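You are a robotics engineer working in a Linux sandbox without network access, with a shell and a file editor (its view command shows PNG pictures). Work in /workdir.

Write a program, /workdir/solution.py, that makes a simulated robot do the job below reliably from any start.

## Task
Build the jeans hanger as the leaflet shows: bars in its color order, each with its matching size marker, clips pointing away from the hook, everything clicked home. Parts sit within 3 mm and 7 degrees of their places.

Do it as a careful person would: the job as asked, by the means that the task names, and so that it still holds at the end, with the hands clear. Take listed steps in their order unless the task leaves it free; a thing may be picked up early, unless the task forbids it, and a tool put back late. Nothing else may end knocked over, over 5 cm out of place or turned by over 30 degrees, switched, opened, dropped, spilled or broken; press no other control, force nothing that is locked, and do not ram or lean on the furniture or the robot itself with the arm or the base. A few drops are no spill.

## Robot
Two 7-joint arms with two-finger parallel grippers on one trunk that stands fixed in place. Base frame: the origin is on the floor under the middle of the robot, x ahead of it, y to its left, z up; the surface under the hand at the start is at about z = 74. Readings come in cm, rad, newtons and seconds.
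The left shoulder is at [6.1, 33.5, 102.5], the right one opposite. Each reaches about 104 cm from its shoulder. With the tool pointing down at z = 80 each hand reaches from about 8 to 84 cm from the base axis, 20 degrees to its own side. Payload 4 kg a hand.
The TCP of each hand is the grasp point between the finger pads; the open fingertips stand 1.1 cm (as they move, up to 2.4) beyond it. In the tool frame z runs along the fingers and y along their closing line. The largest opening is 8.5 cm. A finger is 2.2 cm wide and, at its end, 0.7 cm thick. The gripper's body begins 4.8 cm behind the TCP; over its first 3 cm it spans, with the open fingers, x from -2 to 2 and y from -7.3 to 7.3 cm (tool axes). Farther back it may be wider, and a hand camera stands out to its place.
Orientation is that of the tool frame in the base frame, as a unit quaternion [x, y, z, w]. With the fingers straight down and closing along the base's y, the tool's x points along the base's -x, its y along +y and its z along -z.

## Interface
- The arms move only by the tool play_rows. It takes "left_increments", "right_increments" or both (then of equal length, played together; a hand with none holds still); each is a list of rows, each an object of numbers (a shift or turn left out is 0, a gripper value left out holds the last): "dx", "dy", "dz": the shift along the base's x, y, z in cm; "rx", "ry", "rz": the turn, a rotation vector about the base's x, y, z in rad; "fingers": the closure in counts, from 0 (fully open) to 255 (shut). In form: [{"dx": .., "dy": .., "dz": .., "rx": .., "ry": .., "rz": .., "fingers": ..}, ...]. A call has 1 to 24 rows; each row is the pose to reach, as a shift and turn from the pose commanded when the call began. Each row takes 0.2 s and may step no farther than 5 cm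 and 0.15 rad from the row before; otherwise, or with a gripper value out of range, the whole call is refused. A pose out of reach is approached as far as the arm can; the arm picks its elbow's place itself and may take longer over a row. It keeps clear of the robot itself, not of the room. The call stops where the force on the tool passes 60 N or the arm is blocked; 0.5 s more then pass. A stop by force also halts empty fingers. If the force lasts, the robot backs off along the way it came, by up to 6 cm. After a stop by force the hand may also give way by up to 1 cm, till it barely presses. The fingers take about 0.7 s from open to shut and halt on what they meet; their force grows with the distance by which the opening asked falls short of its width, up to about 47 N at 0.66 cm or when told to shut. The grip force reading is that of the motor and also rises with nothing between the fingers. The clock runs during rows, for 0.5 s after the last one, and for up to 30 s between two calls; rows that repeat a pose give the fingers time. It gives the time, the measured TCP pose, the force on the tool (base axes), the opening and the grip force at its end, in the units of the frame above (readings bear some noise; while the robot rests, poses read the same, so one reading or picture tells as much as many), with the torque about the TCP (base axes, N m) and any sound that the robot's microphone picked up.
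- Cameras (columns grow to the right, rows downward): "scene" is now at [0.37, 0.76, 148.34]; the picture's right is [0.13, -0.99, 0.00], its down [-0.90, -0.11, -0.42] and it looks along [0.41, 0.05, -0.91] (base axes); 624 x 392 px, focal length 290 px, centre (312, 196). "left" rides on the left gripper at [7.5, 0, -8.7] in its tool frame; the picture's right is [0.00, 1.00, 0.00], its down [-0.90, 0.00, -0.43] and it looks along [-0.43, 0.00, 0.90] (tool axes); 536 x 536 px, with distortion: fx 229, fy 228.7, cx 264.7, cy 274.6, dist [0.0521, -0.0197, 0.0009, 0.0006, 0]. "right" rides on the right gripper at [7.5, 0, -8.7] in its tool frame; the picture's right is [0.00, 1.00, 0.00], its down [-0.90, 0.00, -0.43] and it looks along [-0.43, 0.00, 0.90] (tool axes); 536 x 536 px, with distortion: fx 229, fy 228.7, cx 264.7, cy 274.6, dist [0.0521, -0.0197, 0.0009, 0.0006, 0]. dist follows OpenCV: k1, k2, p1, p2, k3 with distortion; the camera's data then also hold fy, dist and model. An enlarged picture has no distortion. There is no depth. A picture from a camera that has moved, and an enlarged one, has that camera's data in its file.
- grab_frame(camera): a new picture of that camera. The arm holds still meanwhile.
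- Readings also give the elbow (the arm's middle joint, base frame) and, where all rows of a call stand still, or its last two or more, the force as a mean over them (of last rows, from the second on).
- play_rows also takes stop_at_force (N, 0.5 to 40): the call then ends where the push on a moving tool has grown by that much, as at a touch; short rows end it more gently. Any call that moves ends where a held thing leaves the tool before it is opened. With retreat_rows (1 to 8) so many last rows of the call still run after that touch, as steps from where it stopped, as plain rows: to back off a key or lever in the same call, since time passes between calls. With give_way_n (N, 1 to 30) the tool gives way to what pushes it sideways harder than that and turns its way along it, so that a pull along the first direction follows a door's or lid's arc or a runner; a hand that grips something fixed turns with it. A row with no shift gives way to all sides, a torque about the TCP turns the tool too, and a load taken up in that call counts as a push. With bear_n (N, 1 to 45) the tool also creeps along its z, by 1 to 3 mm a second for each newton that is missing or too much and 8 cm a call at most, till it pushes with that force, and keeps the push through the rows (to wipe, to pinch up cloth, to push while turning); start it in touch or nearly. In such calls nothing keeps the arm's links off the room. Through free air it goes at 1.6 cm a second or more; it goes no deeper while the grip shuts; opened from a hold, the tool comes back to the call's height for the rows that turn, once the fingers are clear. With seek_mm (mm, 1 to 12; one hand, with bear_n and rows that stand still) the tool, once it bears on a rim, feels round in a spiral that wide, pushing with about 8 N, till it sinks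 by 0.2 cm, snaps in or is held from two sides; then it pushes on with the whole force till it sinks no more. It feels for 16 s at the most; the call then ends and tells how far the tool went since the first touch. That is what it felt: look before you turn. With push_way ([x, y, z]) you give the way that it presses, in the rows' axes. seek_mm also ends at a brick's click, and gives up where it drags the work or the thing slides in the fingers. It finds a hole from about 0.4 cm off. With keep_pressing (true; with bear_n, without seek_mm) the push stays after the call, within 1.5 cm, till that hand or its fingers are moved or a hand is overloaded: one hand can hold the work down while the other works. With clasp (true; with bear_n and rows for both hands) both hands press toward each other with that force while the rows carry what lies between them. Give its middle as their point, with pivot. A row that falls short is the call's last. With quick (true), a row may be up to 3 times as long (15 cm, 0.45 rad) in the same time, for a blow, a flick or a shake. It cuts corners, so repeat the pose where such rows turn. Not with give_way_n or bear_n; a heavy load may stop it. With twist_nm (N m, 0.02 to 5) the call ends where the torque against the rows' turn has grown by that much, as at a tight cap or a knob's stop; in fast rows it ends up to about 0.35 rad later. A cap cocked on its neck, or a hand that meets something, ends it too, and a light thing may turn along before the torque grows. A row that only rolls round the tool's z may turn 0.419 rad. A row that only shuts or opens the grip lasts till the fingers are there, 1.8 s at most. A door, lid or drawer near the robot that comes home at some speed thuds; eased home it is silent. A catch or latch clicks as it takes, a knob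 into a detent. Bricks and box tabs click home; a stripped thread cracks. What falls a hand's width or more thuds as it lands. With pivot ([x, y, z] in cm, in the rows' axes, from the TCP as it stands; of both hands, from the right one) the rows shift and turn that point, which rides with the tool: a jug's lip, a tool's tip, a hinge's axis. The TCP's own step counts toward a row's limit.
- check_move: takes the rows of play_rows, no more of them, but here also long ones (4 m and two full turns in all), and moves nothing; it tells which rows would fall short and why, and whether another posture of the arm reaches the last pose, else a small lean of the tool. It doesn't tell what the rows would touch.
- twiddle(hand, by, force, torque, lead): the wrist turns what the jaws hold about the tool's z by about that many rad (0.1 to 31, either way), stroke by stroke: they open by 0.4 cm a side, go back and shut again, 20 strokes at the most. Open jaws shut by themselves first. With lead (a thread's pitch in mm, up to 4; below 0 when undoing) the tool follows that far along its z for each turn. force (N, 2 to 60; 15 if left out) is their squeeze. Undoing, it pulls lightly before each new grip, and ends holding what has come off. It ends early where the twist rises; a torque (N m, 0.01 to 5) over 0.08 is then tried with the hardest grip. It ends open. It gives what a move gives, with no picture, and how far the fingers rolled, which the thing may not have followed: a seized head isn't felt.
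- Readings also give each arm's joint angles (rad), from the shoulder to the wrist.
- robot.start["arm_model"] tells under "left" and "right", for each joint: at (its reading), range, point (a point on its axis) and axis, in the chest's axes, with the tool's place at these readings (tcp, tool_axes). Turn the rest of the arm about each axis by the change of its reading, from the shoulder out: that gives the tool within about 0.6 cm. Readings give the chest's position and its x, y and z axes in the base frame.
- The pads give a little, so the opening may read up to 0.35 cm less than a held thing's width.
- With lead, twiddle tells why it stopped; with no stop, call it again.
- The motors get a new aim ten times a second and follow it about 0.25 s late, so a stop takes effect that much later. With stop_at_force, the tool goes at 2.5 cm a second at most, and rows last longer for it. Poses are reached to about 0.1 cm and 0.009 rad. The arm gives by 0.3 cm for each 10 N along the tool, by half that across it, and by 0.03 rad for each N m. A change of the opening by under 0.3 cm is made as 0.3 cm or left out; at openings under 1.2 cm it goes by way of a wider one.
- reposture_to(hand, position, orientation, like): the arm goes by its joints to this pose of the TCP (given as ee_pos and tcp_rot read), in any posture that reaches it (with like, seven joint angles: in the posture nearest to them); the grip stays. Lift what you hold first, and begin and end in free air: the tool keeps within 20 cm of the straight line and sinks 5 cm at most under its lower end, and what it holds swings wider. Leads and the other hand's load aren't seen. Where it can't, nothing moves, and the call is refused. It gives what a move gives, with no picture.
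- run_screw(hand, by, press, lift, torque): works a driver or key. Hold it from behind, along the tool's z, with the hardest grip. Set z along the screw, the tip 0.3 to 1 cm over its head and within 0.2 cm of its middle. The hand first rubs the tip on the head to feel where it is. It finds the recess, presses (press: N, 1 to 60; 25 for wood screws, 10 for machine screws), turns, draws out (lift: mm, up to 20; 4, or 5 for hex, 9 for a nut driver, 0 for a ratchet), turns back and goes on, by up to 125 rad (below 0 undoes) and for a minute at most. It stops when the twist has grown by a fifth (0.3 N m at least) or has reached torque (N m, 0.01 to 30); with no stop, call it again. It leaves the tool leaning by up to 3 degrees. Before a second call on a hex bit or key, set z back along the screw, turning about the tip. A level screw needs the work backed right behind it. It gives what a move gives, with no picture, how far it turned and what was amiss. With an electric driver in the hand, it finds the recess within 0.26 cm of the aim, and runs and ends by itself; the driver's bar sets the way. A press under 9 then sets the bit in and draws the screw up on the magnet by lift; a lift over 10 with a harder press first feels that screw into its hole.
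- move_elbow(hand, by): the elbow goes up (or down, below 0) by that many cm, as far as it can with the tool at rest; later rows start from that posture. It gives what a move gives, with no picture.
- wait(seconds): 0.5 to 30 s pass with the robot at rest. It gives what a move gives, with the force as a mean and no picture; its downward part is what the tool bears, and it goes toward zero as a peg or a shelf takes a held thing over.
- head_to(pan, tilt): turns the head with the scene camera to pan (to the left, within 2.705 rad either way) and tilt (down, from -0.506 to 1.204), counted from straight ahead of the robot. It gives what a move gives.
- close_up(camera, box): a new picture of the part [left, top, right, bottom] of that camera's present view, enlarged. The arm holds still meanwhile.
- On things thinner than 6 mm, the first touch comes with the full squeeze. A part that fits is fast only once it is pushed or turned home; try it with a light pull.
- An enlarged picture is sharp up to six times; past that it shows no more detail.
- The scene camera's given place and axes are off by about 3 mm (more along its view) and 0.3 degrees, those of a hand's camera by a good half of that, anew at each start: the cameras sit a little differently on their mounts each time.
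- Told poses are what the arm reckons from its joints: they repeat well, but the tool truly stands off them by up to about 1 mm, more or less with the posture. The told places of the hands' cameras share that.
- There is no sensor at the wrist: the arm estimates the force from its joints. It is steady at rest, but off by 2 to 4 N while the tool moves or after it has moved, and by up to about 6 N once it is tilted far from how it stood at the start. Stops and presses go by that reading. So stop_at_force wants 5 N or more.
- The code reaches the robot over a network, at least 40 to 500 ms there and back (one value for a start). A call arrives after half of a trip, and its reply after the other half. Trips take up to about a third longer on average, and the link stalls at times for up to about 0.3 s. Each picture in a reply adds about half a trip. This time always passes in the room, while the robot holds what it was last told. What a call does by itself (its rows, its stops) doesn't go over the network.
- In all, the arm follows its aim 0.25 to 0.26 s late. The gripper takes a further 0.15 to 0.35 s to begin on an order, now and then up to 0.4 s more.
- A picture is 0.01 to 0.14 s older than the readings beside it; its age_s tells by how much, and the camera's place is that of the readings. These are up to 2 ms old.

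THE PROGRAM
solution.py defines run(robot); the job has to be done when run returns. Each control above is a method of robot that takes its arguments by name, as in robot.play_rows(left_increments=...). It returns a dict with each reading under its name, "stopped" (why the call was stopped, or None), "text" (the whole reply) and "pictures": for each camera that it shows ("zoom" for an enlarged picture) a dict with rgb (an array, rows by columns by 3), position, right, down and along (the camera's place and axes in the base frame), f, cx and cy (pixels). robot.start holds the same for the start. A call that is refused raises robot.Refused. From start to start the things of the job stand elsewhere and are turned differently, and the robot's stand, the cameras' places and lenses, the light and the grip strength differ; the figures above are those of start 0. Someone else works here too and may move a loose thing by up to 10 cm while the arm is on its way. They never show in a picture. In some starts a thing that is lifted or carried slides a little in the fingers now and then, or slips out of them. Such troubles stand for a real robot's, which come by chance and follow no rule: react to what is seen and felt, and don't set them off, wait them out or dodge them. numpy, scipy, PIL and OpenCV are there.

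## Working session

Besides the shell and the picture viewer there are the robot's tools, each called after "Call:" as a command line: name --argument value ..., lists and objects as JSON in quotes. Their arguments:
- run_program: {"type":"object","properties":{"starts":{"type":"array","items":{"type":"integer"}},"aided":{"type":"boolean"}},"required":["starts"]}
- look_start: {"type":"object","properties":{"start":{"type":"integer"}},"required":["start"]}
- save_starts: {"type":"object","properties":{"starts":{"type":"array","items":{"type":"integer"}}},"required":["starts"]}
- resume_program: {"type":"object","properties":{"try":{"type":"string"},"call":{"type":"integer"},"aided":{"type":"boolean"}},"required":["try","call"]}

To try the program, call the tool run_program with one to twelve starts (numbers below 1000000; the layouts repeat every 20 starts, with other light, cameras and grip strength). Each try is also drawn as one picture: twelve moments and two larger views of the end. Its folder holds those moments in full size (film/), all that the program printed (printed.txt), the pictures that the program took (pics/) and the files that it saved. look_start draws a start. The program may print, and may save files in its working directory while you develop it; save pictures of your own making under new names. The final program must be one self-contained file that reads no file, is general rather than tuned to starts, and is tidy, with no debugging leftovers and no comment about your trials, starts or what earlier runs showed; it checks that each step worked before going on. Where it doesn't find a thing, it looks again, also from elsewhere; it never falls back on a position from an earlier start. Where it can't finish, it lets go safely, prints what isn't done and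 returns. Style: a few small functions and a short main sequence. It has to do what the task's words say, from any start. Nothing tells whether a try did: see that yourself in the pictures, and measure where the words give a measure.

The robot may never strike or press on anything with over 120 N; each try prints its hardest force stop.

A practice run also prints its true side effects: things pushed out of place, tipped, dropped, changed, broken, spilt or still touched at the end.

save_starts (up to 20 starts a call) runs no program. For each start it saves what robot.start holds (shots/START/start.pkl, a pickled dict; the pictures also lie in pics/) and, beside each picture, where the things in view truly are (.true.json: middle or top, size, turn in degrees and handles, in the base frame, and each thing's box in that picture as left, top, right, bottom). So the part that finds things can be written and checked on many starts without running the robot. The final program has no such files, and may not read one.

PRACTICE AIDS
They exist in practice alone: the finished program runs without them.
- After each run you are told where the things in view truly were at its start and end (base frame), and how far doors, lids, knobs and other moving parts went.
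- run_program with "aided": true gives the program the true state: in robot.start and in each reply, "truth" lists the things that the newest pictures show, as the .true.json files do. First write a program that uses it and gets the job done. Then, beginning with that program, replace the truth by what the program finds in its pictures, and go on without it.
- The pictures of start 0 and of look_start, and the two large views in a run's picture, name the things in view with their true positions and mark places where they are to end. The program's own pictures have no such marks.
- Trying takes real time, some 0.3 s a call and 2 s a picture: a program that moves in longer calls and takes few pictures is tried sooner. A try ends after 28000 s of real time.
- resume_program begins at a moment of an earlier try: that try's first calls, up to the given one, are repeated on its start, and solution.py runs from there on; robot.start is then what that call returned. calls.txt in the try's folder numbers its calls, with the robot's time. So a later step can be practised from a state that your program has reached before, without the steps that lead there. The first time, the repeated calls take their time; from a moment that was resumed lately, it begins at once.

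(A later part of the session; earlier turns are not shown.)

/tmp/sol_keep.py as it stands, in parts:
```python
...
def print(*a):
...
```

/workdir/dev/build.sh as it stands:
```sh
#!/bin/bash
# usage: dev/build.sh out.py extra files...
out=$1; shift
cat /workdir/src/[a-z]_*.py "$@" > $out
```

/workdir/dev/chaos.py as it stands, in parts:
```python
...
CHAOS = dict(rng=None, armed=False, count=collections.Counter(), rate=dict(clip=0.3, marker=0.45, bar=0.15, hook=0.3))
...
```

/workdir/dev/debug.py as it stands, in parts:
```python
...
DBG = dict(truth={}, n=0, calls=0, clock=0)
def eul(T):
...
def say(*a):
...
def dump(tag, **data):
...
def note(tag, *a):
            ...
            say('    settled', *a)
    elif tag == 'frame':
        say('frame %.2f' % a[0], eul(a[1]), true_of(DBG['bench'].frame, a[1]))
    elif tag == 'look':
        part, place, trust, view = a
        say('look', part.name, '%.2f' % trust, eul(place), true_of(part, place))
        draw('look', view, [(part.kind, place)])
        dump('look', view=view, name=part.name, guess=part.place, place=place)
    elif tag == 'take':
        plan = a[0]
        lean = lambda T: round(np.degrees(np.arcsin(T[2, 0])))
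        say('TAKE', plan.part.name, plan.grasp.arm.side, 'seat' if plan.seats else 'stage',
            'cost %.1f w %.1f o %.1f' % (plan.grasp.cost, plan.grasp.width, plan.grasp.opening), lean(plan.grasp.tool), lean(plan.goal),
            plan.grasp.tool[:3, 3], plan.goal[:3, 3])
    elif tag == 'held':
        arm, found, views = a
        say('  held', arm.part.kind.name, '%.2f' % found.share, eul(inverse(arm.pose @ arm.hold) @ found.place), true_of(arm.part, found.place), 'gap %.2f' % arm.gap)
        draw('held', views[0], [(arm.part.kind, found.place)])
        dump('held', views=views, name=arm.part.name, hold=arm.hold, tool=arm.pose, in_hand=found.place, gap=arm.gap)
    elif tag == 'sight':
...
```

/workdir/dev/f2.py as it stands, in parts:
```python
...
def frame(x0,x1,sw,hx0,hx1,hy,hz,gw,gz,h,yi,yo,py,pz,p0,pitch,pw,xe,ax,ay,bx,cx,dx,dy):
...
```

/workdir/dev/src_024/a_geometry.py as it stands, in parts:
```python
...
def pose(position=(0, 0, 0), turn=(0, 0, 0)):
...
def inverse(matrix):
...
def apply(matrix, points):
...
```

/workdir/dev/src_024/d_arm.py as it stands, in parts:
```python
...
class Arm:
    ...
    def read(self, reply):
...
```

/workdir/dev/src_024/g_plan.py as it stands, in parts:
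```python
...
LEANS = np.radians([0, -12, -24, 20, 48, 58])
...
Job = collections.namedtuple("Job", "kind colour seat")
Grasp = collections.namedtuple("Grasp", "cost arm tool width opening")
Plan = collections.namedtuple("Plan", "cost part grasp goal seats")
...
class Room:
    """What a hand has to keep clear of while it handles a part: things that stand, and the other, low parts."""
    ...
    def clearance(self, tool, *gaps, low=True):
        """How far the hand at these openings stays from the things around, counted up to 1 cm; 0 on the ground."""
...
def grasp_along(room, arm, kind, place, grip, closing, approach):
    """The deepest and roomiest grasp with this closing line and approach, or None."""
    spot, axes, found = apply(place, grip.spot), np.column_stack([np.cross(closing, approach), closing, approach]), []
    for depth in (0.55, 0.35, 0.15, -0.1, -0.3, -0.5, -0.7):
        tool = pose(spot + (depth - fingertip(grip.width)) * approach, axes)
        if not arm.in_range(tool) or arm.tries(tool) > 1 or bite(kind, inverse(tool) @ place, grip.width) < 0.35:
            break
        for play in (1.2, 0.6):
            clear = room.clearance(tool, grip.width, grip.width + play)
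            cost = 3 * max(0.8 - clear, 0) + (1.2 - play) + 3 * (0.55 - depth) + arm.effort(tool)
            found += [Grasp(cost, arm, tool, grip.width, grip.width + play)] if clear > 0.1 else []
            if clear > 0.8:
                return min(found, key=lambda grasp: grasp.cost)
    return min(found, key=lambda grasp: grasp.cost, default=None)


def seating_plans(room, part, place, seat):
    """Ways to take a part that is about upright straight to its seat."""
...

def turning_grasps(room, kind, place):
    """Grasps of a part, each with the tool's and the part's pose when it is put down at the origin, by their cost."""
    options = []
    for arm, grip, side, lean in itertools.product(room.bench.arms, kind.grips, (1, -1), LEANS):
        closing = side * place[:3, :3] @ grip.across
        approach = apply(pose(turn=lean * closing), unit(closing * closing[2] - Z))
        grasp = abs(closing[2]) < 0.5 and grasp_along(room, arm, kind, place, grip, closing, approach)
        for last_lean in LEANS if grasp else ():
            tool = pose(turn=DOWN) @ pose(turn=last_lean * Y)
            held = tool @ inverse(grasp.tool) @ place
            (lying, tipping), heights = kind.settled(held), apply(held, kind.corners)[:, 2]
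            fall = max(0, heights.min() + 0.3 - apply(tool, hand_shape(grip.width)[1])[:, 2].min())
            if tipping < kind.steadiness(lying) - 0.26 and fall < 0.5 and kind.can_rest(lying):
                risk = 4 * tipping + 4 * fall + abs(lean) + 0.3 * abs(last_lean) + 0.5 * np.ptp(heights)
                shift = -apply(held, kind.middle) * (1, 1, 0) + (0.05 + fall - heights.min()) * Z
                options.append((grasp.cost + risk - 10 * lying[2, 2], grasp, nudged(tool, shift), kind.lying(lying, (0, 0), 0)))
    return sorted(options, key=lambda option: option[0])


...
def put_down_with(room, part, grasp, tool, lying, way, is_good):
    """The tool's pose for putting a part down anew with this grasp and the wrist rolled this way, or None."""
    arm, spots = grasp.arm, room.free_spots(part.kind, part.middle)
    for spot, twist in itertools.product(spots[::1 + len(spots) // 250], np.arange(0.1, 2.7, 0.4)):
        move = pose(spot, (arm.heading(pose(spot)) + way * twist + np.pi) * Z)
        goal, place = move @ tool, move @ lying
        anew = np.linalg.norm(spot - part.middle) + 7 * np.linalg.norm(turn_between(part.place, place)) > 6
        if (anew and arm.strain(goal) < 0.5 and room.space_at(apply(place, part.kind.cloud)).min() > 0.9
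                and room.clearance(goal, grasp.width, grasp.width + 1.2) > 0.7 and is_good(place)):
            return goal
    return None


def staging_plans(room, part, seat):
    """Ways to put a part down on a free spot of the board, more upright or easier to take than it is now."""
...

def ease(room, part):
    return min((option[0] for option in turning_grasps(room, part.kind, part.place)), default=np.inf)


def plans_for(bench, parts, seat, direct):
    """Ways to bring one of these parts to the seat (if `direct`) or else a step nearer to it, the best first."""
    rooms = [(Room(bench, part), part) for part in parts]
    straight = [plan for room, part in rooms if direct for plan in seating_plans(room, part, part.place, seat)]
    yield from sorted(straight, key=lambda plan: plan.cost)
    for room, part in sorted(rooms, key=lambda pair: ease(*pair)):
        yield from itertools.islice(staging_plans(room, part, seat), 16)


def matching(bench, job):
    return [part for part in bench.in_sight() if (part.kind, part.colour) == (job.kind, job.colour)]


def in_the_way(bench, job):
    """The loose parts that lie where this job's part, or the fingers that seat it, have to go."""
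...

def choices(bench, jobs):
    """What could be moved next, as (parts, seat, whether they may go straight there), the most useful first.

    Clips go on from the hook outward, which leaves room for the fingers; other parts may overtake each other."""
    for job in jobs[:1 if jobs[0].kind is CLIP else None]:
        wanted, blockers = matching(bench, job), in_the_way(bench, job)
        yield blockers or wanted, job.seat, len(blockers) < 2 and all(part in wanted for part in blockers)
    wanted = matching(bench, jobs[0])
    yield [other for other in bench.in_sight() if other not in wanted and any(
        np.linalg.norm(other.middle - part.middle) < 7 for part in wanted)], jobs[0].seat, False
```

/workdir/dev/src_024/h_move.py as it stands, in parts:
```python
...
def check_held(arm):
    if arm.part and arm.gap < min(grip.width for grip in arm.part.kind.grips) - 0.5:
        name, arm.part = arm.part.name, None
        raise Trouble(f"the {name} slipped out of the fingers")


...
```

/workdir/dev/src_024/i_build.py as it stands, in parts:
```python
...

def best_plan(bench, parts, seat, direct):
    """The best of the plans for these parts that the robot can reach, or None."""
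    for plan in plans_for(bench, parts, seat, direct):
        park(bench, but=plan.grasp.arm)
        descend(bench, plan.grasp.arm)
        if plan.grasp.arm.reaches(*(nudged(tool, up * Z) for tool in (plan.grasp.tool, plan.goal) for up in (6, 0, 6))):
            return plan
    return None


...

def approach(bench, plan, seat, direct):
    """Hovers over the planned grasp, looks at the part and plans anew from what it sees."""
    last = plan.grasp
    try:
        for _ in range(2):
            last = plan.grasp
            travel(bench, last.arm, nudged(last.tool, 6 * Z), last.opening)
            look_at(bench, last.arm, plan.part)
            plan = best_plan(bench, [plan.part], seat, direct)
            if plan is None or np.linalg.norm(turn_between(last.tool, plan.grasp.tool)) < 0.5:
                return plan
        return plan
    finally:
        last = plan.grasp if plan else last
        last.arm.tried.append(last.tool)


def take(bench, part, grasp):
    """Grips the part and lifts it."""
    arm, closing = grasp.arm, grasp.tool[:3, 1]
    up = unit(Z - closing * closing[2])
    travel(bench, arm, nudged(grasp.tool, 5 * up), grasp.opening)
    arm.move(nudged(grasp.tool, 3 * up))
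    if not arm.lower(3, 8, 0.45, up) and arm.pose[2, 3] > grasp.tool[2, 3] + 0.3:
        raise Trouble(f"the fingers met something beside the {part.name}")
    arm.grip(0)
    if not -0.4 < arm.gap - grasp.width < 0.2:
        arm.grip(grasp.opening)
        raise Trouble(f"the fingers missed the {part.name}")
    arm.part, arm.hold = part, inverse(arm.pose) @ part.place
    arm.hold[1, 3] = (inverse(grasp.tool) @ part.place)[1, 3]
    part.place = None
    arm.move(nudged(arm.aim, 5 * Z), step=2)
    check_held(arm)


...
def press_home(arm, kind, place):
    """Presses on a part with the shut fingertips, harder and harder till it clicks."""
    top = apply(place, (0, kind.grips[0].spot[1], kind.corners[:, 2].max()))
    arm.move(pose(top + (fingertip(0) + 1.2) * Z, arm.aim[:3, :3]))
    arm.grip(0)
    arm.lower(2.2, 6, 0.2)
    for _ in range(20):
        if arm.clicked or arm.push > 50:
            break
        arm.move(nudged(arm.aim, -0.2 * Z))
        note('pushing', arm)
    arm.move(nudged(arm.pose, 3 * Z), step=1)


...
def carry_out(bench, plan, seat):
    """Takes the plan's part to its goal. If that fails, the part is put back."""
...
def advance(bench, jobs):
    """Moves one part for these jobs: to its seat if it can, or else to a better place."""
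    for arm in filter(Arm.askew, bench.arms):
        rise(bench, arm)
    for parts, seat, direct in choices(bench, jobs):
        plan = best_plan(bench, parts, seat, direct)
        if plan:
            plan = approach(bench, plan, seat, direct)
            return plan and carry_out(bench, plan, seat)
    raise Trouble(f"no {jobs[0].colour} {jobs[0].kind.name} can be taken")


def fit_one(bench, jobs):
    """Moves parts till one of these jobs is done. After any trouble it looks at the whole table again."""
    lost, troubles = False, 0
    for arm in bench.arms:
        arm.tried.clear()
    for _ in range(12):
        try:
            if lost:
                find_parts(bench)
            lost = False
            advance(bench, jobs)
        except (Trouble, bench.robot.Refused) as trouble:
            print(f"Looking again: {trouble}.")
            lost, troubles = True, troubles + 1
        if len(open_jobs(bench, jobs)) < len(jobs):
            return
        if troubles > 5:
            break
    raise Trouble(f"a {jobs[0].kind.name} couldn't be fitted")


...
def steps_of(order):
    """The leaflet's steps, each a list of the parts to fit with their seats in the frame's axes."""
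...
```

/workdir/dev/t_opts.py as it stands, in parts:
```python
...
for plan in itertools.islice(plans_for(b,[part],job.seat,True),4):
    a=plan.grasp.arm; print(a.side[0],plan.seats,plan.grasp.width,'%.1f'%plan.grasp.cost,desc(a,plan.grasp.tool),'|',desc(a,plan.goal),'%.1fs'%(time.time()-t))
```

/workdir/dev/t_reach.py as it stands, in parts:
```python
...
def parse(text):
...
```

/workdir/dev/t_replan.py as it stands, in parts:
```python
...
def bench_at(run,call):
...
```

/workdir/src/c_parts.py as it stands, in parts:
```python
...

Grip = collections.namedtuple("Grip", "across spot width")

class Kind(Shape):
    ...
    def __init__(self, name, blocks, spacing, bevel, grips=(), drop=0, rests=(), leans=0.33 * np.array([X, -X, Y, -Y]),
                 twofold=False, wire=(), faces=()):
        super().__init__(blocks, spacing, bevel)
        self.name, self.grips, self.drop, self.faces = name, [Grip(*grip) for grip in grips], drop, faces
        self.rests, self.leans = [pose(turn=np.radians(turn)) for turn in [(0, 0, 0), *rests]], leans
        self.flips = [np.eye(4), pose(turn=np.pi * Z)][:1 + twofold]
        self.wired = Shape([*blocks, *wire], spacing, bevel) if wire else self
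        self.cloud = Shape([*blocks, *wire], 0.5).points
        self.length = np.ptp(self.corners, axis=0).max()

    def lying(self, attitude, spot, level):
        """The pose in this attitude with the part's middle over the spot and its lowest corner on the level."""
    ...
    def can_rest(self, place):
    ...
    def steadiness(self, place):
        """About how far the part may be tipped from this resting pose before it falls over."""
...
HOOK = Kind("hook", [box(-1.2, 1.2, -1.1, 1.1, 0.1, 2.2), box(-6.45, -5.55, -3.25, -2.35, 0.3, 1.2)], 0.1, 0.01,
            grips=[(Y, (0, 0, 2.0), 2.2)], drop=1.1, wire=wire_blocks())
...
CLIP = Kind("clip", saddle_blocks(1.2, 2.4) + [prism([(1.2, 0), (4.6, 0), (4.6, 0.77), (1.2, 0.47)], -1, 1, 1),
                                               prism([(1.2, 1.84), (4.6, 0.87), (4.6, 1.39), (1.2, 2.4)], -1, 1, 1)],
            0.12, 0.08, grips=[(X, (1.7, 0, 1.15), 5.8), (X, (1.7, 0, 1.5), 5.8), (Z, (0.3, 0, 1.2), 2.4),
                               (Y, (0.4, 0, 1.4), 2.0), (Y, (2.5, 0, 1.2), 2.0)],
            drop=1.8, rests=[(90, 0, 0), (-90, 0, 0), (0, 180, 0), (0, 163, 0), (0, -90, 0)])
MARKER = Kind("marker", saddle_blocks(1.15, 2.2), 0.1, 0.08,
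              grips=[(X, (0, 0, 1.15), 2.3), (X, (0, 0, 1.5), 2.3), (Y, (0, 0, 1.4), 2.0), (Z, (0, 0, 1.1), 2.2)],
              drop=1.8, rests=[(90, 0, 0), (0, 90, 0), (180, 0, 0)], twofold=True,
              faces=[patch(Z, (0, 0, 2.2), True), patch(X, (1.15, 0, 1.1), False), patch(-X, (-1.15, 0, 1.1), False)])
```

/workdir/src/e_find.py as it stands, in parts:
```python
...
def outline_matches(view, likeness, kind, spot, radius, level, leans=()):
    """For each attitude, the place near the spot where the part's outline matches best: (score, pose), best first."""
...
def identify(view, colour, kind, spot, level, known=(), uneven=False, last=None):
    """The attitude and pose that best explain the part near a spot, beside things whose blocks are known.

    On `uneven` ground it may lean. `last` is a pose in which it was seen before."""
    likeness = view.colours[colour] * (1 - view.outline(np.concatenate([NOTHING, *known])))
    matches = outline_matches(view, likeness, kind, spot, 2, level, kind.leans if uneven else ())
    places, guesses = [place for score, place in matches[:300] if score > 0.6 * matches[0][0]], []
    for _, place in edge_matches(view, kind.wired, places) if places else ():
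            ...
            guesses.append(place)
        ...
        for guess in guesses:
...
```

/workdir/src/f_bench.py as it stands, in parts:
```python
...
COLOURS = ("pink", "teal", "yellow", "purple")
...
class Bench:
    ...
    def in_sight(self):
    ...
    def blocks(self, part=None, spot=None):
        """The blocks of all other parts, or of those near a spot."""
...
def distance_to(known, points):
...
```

```bash
cd /workdir; python - <<'EOF'
import re
def sub(f,a,b,n=1):
    s=open(f).read(); assert s.count(a)>=1,(f,a); 
    if n==1: assert s.count(a)==1,(f,a,s.count(a))
    open(f,'w').write(s.replace(a,b))
sub('src/c_parts.py','Grip = collections.namedtuple("Grip", "across spot width")','Grip = collections.namedtuple("Grip", "across spot width give", defaults=[0.4])')
sub('src/e_find.py','matches = outline_matches(view, likeness, kind, spot, 2, level, kind.leans if uneven else ())','matches = outline_matches(view, likeness, kind, spot, 7 if kind is HOOK else 2, level, kind.leans if uneven else ())')
g='src/g_plan.py'
sub(g,'Grasp = collections.namedtuple("Grasp", "cost arm tool width opening")','Choice = collections.namedtuple("Choice", "parts seat direct rough")\nGrasp = collections.namedtuple("Grasp", "cost arm tool grip opening")')
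sub(g,'Grasp(cost, arm, tool, grip.width, grip.width + play)','Grasp(cost, arm, tool, grip, grip.width + play)')
sub(g,'''def turning_grasps(room, kind, place):
    """Grasps of a part, each with the tool's and the part's pose when it is put down at the origin, by their cost."""
    options = []
    for arm, grip, side, lean in itertools.product(room.bench.arms, kind.grips, (1, -1), LEANS):
''','''def rough_grips(kind, place):
    """Level closing lines all round a part. They needn't meet its faces squarely, so it may turn as they shut."""
    for yaw in np.arange(12) * np.pi / 12:
        axes = inverse(place) @ pose(apply(place, kind.points.mean(0)), yaw * Z)
        points = apply(inverse(axes), kind.points)
        for x in np.ptp(points[:, 0]) * np.array([0, 0.15, -0.15, 0.3, -0.3]):
            y, z = points[np.abs(points[:, 0] - x) < 1.1, 1:].T
            if len(y) and kind.narrowest - 0.1 < np.ptp(y) < kind.narrowest + 2:
                spot = apply(axes, (x, (y.min() + y.max()) / 2, z.max() - 0.8))
                yield Grip(axes[:3, 1], spot, np.ptp(y), np.ptp(y) - kind.narrowest + 0.4)


def turning_grasps(room, kind, place, rough=False):
    """Grasps of a part, each with the tool's and the part's pose when it is put down at the origin, by their cost."""
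    options, (grips, leans) = [], (rough_grips(kind, place), [0]) if rough else (kind.grips, LEANS)
    for arm, grip, side, lean in itertools.product(room.bench.arms, grips, (1, -1), leans):
''')
sub(g,'for last_lean in LEANS if grasp else ():','for last_lean in leans if grasp else ():')
sub(g,'''            if tipping < kind.steadiness(lying) - 0.26 and fall < 0.5 and kind.can_rest(lying):
                risk = 4 * tipping + 4 * fall + abs(lean) + 0.3 * abs(last_lean) + 0.5 * np.ptp(heights)
''','''            if rough or tipping < kind.steadiness(lying) - 0.26 and fall < 0.5 and kind.can_rest(lying):
                risk = 4 * tipping + 4 * fall + abs(lean) + 0.3 * abs(last_lean) + 0.5 * np.ptp(heights) + grip.give
''')
sub(g,'room.clearance(goal, grasp.width, grasp.width + 1.2)','room.clearance(goal, grasp.grip.width, grasp.grip.width + 1.2)')
sub(g,'''def ease(room, part):''','''def freeing_plans(room, part):
    """Ways to lift a part out from between others and put it down as it lies."""
    for (cost, grasp, tool, lying), way in itertools.product(turning_grasps(room, part.kind, part.place, True), (1, -1)):
        goal = put_down_with(room, part, grasp, tool, lying, way, lambda place: True)
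        if goal is not None:
            yield Plan(cost, part, grasp, goal, False)


def ease(room, part):''')
s=open(g).read()
i=s.index('def plans_for'); j=s.index('def matching')
s=s[:i]+'''def plans_for(bench, choice):
    """Ways to bring one of the chosen parts to the seat or else a step nearer to it, the best first."""
    rooms = [(Room(bench, part), part) for part in choice.parts]
    straight = [plan for room, part in rooms if choice.direct for plan in seating_plans(room, part, part.place, choice.seat)]
    yield from sorted(straight, key=lambda plan: plan.cost)
    for room, part in sorted(rooms, key=lambda pair: ease(*pair)):
        yield from itertools.islice(staging_plans(room, part, choice.seat), 16)
    for room, part in rooms if choice.rough else ():
        yield from itertools.islice(freeing_plans(room, part), 16)


'''+s[j:]
i=s.index('def choices')
s=s[:i]+'''def choices(bench, jobs):
    """What could be moved next, the most useful first: the jobs' parts or what blocks their seats, then their neighbours.

    Clips go on from the hook outward, which leaves room for the fingers; other parts may overtake each other.
    Rough grips are the last resort."""
    first = matching(bench, jobs[0])
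    neighbours = [other for other in bench.in_sight() if other not in first
                  and any(np.linalg.norm(other.middle - part.middle) < 7 for part in first)]
    for rough in (False, True):
        for job in jobs[:1 if jobs[0].kind is CLIP else None]:
            wanted, blockers = matching(bench, job), in_the_way(bench, job)
            direct = len(blockers) < 2 and all(part in wanted for part in blockers)
            yield Choice(blockers or wanted, job.seat, direct, rough)
        yield Choice(neighbours, jobs[0].seat, False, rough)
'''
open(g,'w').write(s)
sub('src/c_parts.py','''        self.length = np.ptp(self.corners, axis=0).max()
''','''        self.length = np.ptp(self.corners, axis=0).max()
        self.narrowest = min((grip.width for grip in self.grips), default=0)
''')
sub('src/h_move.py','arm.gap < min(grip.width for grip in arm.part.kind.grips) - 0.5','arm.gap < arm.part.kind.narrowest - 0.5')
b='src/i_build.py'
sub(b,'''def best_plan(bench, parts, seat, direct):
    """The best of the plans for these parts that the robot can reach, or None."""
    for plan in plans_for(bench, parts, seat, direct):''','''def best_plan(bench, choice):
    """The best of the plans for the chosen parts that the robot can reach, or None."""
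    for plan in plans_for(bench, choice):''')
sub(b,'def approach(bench, plan, seat, direct):','def approach(bench, plan, choice):')
sub(b,'best_plan(bench, [plan.part], seat, direct)','best_plan(bench, choice._replace(parts=[plan.part]))')
sub(b,'if not -0.4 < arm.gap - grasp.width < 0.2:','if not -grasp.grip.give < arm.gap - grasp.grip.width < 0.2:')
sub(b,'''    for parts, seat, direct in choices(bench, jobs):
        plan = best_plan(bench, parts, seat, direct)
        if plan:
            plan = approach(bench, plan, seat, direct)
            return plan and carry_out(bench, plan, seat)''','''    for choice in choices(bench, jobs):
        plan = best_plan(bench, choice)
        if plan:
            plan = approach(bench, plan, choice)
            return plan and carry_out(bench, plan, choice.seat)''')
sub(b,'for _ in range(12):','for _ in range(20):')
sub(b,'if troubles > 5:','if troubles > 8:')
sub('dev/debug.py','plan.grasp.width','plan.grasp.grip.width')
sub('dev/debug.py',"'seat' if plan.seats else 'stage',","'seat' if plan.seats else 'stage' if plan.grasp.grip.give == 0.4 else 'stage ROUGH',")
sub('dev/debug.py',"""    elif tag == 'take':""","""    elif tag == 'rise':
        if a[0]:
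            say('    rise', a[0], 'share %.2f support %.2f score %.2f' % (a[1].share, a[2], a[3][0]), eul(a[1].place))
    elif tag == 'take':""")
EOF
cat >> dev/chaos.py <<'EOF'


_examine = examine


def examine(bench, part, view, spot):
    place, trust = _examine(bench, part, view, spot)
    if part.place is None and CHAOS['count'][part] and np.all(np.abs(apply(inverse(bench.frame.place), spot)[:2]) < (22, 19)):
        dump('far%d' % DBG['n'], view=view, name=part.name, spot=spot, place=place, trust=trust)
        DBG['n'] += 1
    return place, trust
EOF
cat dev/t_plan.py dev/t_replan.py dev/t_opts.py; grep -n "marker" runs/024_start43/log.txt | tail -20 | cut -c1-170
```

```text
__name__='x'
exec(open('/workdir/dev/t_survey.py').read())
def mkbench(i):
    st=pickle.load(open(f'/workdir/shots/{i}/start.pkl','rb'))
    class R: start=st; Refused=KeyError
    b=Bench(R); s=pickle.load(open(f'/workdir/dev/cache/survey{i}.pkl','rb')); b.level=74.6
    b.standing=pickle.load(open(f'/workdir/dev/cache/stand{i}.pkl','rb')); b.board=planes_of(prism(s['board'],0,200)[None]); K={k.name:k for k in (HOOK,BAR,CLIP,MARKER)}
    b.parts=[Part(K[k],c,p) for k,c,p in s['parts']]; b.set_frame(s['frame'])
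    for p in b.parts:
        f,t=p.kind.settled(p.place)
        if t<0.22/np.sqrt(p.kind.length): p.place=f
    for a in b.arms: a.reaches=lambda *g:True; a.parked=True
    return b
OUT=[]
def approach(bench,plan,seat,direct): return plan
def descend(b,a): pass
def park(bench,but=None):
    for a in bench.arms: a.parked=a is not but
def lean(T): return round(np.degrees(np.arcsin(T[2,0])))
def carry_out(bench,plan,seat):
    p=plan.part; arm=plan.grasp.arm; hold=inverse(plan.grasp.tool)@p.place
    if plan.seats:
        OUT.append(f'{arm.side[0].upper()}{p.kind.name[0]}'+(f'({plan.grasp.cost:.1f})' if plan.grasp.cost>2.2 else '')); p.seat=seat; p.place=bench.frame.place@seat
    else:
        r,t=p.kind.settled(plan.goal@hold); z0=p.place[2,2]; p.place=p.kind.lying(r,apply(r,p.kind.middle),74.6); d=p.middle-bench.frame.middle
        OUT.append(f'[{arm.side[0]}{p.kind.name[0]} {z0:.0f}>{r[2,2]:.0f} {lean(plan.grasp.tool)}/{lean(plan.goal)}'+(f' c{plan.grasp.cost:.1f}' if plan.grasp.cost>2.2 else '')+']')
def find_parts(b): raise RuntimeError('stop')
def simulate(b):
    OUT.clear()
    try:
        for st in steps_of(COLOURS):
            for _ in st: fit_one(b,open_jobs(b,st))
    except (Trouble,RuntimeError) as e: OUT.append('FAIL')
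for i in map(int,sys.argv[1:]):
    b=mkbench(i); t=time.time(); simulate(b)
    print(i,'%.0fs'%(time.time()-t),*OUT,flush=True)
exec(open('/workdir/dev/t_reach.py').read())
def note(*a): pass
def desc(arm,t):
    be,ro=wrist(arm,t); return 'h %5.2f tw %5.2f lean %3.0f bend %4.2f roll %5.2f span %2.0f'%(arm.sign*arm.heading(t),arm.sign*arm.twist(t),np.degrees(np.arcsin(t[2,0])),be,arm.sign*ro,arm.span(t))
def bench_at(run,call):
    D=pickle.load(open(glob.glob(f'/workdir/runs/{run}/p{call:04d}_look.pkl')[0],'rb'))
    b=bench_of(D); b.standing=pickle.load(open(glob.glob(f'/workdir/runs/{run}/p*_survey.pkl')[0],'rb'))['standing']
    class Rb: start=pickle.load(open(f'/workdir/shots/{int(run.split("start")[1])%20}/start.pkl','rb')); Refused=KeyError
    b.arms=[Arm(Rb,s) for s in ('left','right')]
    part=min(b.in_sight(),key=lambda p:np.abs(p.place-D['guess']).sum()); part.place=D['place']
    return b,part
if len(sys.argv)>2:
    b,part=bench_at(sys.argv[1],int(sys.argv[2]))
    job=[j for st in steps_of(COLOURS)[2:4] for j in st][sum(p.kind is CLIP and p.seat is not None for p in b.parts)]
    for plan in itertools.islice(plans_for(b,[part],job.seat,True),12):
        a=plan.grasp.arm; print(a.side[0],plan.seats,'%.1f'%plan.grasp.cost,desc(a,plan.grasp.tool),'|',desc(a,plan.goal))
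import sys
args=sys.argv[1:]; sys.argv=sys.argv[:1]
exec(open('/workdir/dev/t_replan.py').read())
b,part=bench_at(args[0],int(args[1]))
lean=lambda T: round(np.degrees(np.arcsin(T[2,0])))
room=Room(b,part)
for cost,g,tool,lying in turning_grasps(room,part.kind,part.place)[:14]:
    held=tool@inverse(g.tool)@part.place
    print('%.1f'%cost,g.arm.side,'w',g.width,'o',g.opening,'gc %.1f'%g.cost,lean(g.tool),lean(tool),'bite %.2f'%bite(part.kind,inverse(g.tool)@part.place,g.width),'up',lying[2,:3].round(),'tip %.0f'%np.degrees(part.kind.settled(held)[1]))
job=[j for st in steps_of(COLOURS)[2:4] for j in st][min(7,sum(p.kind is CLIP and p.seat is not None for p in b.parts))]
t=time.time()
for plan in itertools.islice(plans_for(b,[part],job.seat,True),4):
    a=plan.grasp.arm; print(a.side[0],plan.seats,plan.grasp.width,'%.1f'%plan.grasp.cost,desc(a,plan.grasp.tool),'|',desc(a,plan.goal),'%.1fs'%(time.time()-t))
425:[1175 2124s]   height marker 0.05 off [-0.03 -0.06] turn [-0.01  0.18 -0.1 ] f 29
426:[1177 2127s] SEATED yellow marker True
427:[1180 2132s] look purple marker 1.70 [ 36.62 -32.35  74.67   0.78 -15.8   63.64] 
428:[1181 2132s] TAKE purple marker right seat cost 1.8 w 2.3 o 3.5 -1 0 [ 36.3  -33.1   77.56] [39.85 -6.39 78.06]
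429:[1190 2144s]   held marker 0.98 [ 0.01  0.09 -0.24  0.47 -0.14  0.1 ]  gap 2.33
434:[1198 2154s]   height marker 0.18 off [ 0.02 -0.02] turn [ 0.19 -0.23  0.19] f 3
436:[1200 2158s]   height marker 0.03 off [ 0.02 -0.04] turn [-0.49 -0.11  0.18] f 28
437:[1202 2161s] SEATED purple marker True
438:[1202 2161s] Looking again: no teal marker can be taken.
440:[1208 2171s] found teal marker [ 5.46 -5.39  1.14] err [0.05 0.08 0.1 ] yaw 4 tilt 90/90
441:[1208 2171s] Looking again: no teal marker can be taken.
443:[1212 2171s] found teal marker [ 5.47 -5.38  1.14] err [0.05 0.07 0.1 ] yaw -19 tilt 90/90
444:[1212 2171s] Looking again: no teal marker can be taken.
446:[1216 2171s] found teal marker [ 5.47 -5.39  1.14] err [0.05 0.07 0.1 ] yaw -22 tilt 90/90
447:[1216 2171s] Looking again: no teal marker can be taken.
449:[1220 2171s] found teal marker [ 5.46 -5.38  1.14] err [0.05 0.08 0.1 ] yaw -13 tilt 90/90
450:[1220 2171s] Looking again: no teal marker can be taken.
452:[1224 2171s] found teal marker [ 5.47 -5.39  1.14] err [0.05 0.08 0.1 ] yaw -3 tilt 90/90
453:[1224 2171s] Looking again: no teal marker can be taken.
454:[1224 2171s] Not finished: a marker couldn't be fitted. Not fitted: teal marker.
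```

```bash
cd /workdir; export OMP_NUM_THREADS=1; python - <<'EOF'
f='src/g_plan.py'; s=open(f).read()
s=s.replace("for yaw in np.arange(12) * np.pi / 12:\n        axes","for yaw in np.arctan2(place[1, 1], place[0, 1]) + np.arange(12) * np.pi / 12:\n        axes")
s=s.replace("< np.ptp(y) < kind.narrowest + 2:","< np.ptp(y) < kind.narrowest + 6 / kind.length:")
open(f,'w').write(s)
f='dev/t_plan.py'; s=open(f).read(); s=s.replace('def approach(bench,plan,seat,direct)','def approach(bench,plan,choice)'); open(f,'w').write(s)
f='dev/t_replan.py'; s=open(f).read(); s=s.replace('plans_for(b,[part],job.seat,True)','plans_for(b,Choice([part],job.seat,True,True))'); open(f,'w').write(s)
EOF
ls runs/024_start43/p1*_look.pkl | tail -2
cat > dev/t_free.py <<'EOF'
import sys; sys.argv=sys.argv[:1]
exec(open('/workdir/dev/t_replan.py').read())
b,part=bench_at('024_start43',1180)
part=[p for p in b.parts if p.name=='teal marker'][0]
rng=np.random.default_rng(0); res=collections.Counter()
job=steps_of(COLOURS)[4][1]
for i in range(40):
    rest=MARKER.rests[rng.integers(4)]; yaw=rng.uniform(0,6.28)
    spot=apply(b.frame.place,(rng.uniform(-7,15),rng.uniform(-12,12),0))
    part.place=MARKER.lying(pose(turn=yaw*Z)@rest,spot,b.level)
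    if distance_to(b.blocks(part),apply(part.place,MARKER.cloud))<0: continue
    t=time.time(); plan=next(plans_for(b,Choice([part],job.seat,True,True)),None)
    print(apply(inverse(b.frame.place),spot).round(1),'gap %.1f'%distance_to(b.blocks(part),apply(part.place,MARKER.cloud)),plan and (plan.seats,round(plan.grasp.grip.width,1),round(plan.grasp.grip.give,1),round(plan.cost,1)),'%.1fs'%(time.time()-t))
EOF
python dev/t_free.py 2>&1 | sed 's/np.float[0-9]*//g'
```

```text
runs/024_start43/p1158_look.pkl
runs/024_start43/p1180_look.pkl
[13.1  2.6  0. ] gap 0.3 (False, 2.0, 0.4, (7.9)) 1.0s
[ 11.9 -11.2   0. ] gap 0.5 (False, 2.0, 0.4, (6.3)) 1.1s
[12.  1.  0.] gap 1.1 (False, 2.0, 0.4, (6.0)) 1.2s
[ 5.6 -4.3  0. ] gap 0.1 (False, (2.6), (1.0), (6.6)) 3.5s
[ -1.9 -10.8   0. ] gap 0.2 None 3.2s
[ 2.7 10.9  0. ] gap 0.0 None 3.3s
[2.4 2.9 0. ] gap 0.4 (False, 2.2, 0.4, (3.7)) 1.2s
[12.  11.5  0. ] gap 0.0 (False, 2.0, 0.4, (7.1)) 1.1s
[-3.7 11.3  0. ] gap 0.1 (False, (2.5), (0.9), (16.1)) 3.2s
[13.3 -5.6  0. ] gap 0.0 None 3.4s
[ 2.5 11.2  0. ] gap 0.0 None 3.5s
[-4.3 -5.1  0. ] gap 1.0 (False, 2.0, 0.4, (-1.5)) 1.3s
```

```bash
cd /workdir; export OMP_NUM_THREADS=1; (python dev/t_plan.py 0 1 2 3 4 5 6 7 8 9 > /tmp/a0.txt 2>&1 &); python dev/t_plan.py 10 11 12 13 14 15 16 17 18 19 > /tmp/a1.txt 2>&1; sleep 20; cat /tmp/a0.txt /tmp/a1.txt | awk '{print $1,$2,NF,$NF}'; python dev/t_case.py 024_start49/p0140; dev/build.sh solution.py dev/debug.py dev/chaos.py; python -c "import ast;ast.parse(open('solution.py').read())"
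```

```text
0 3s 47 Rm
1 3s 42 Rm
2 2s 43 Lm(2.6)
3 7s 44 Rm(2.5)
4 3s 37 Lm(3.1)
5 5s 46 Rm
6 2s 41 Rm
7 5s 51 Rm
8 2s 42 Rm
9 5s 42 Rm(2.3)
10 4s 45 Rm
11 5s 50 Lm(2.5)
12 6s 47 Rm
13 4s 50 Rm
14 29s 51 Rm(2.5)
15 2s 39 Rm
16 4s 44 Rm
17 3s 40 Rm
18 4s 43 Rm
19 3s 35 Rm(4.9)
024_start49/p0140_look.pkl black hook guess [40.419 15.609 74.599 -0.     0.    90.224] truth None cam [40.459 23.043 93.245] frame [ 45.125  -0.617  74.7     0.      0.    -90.096]
    0 share 0.85 merit 256 support 0.08 score 1.39 trust 1.39 [ 40.278  15.426  74.698  -0.795  -0.263 -91.446]
```

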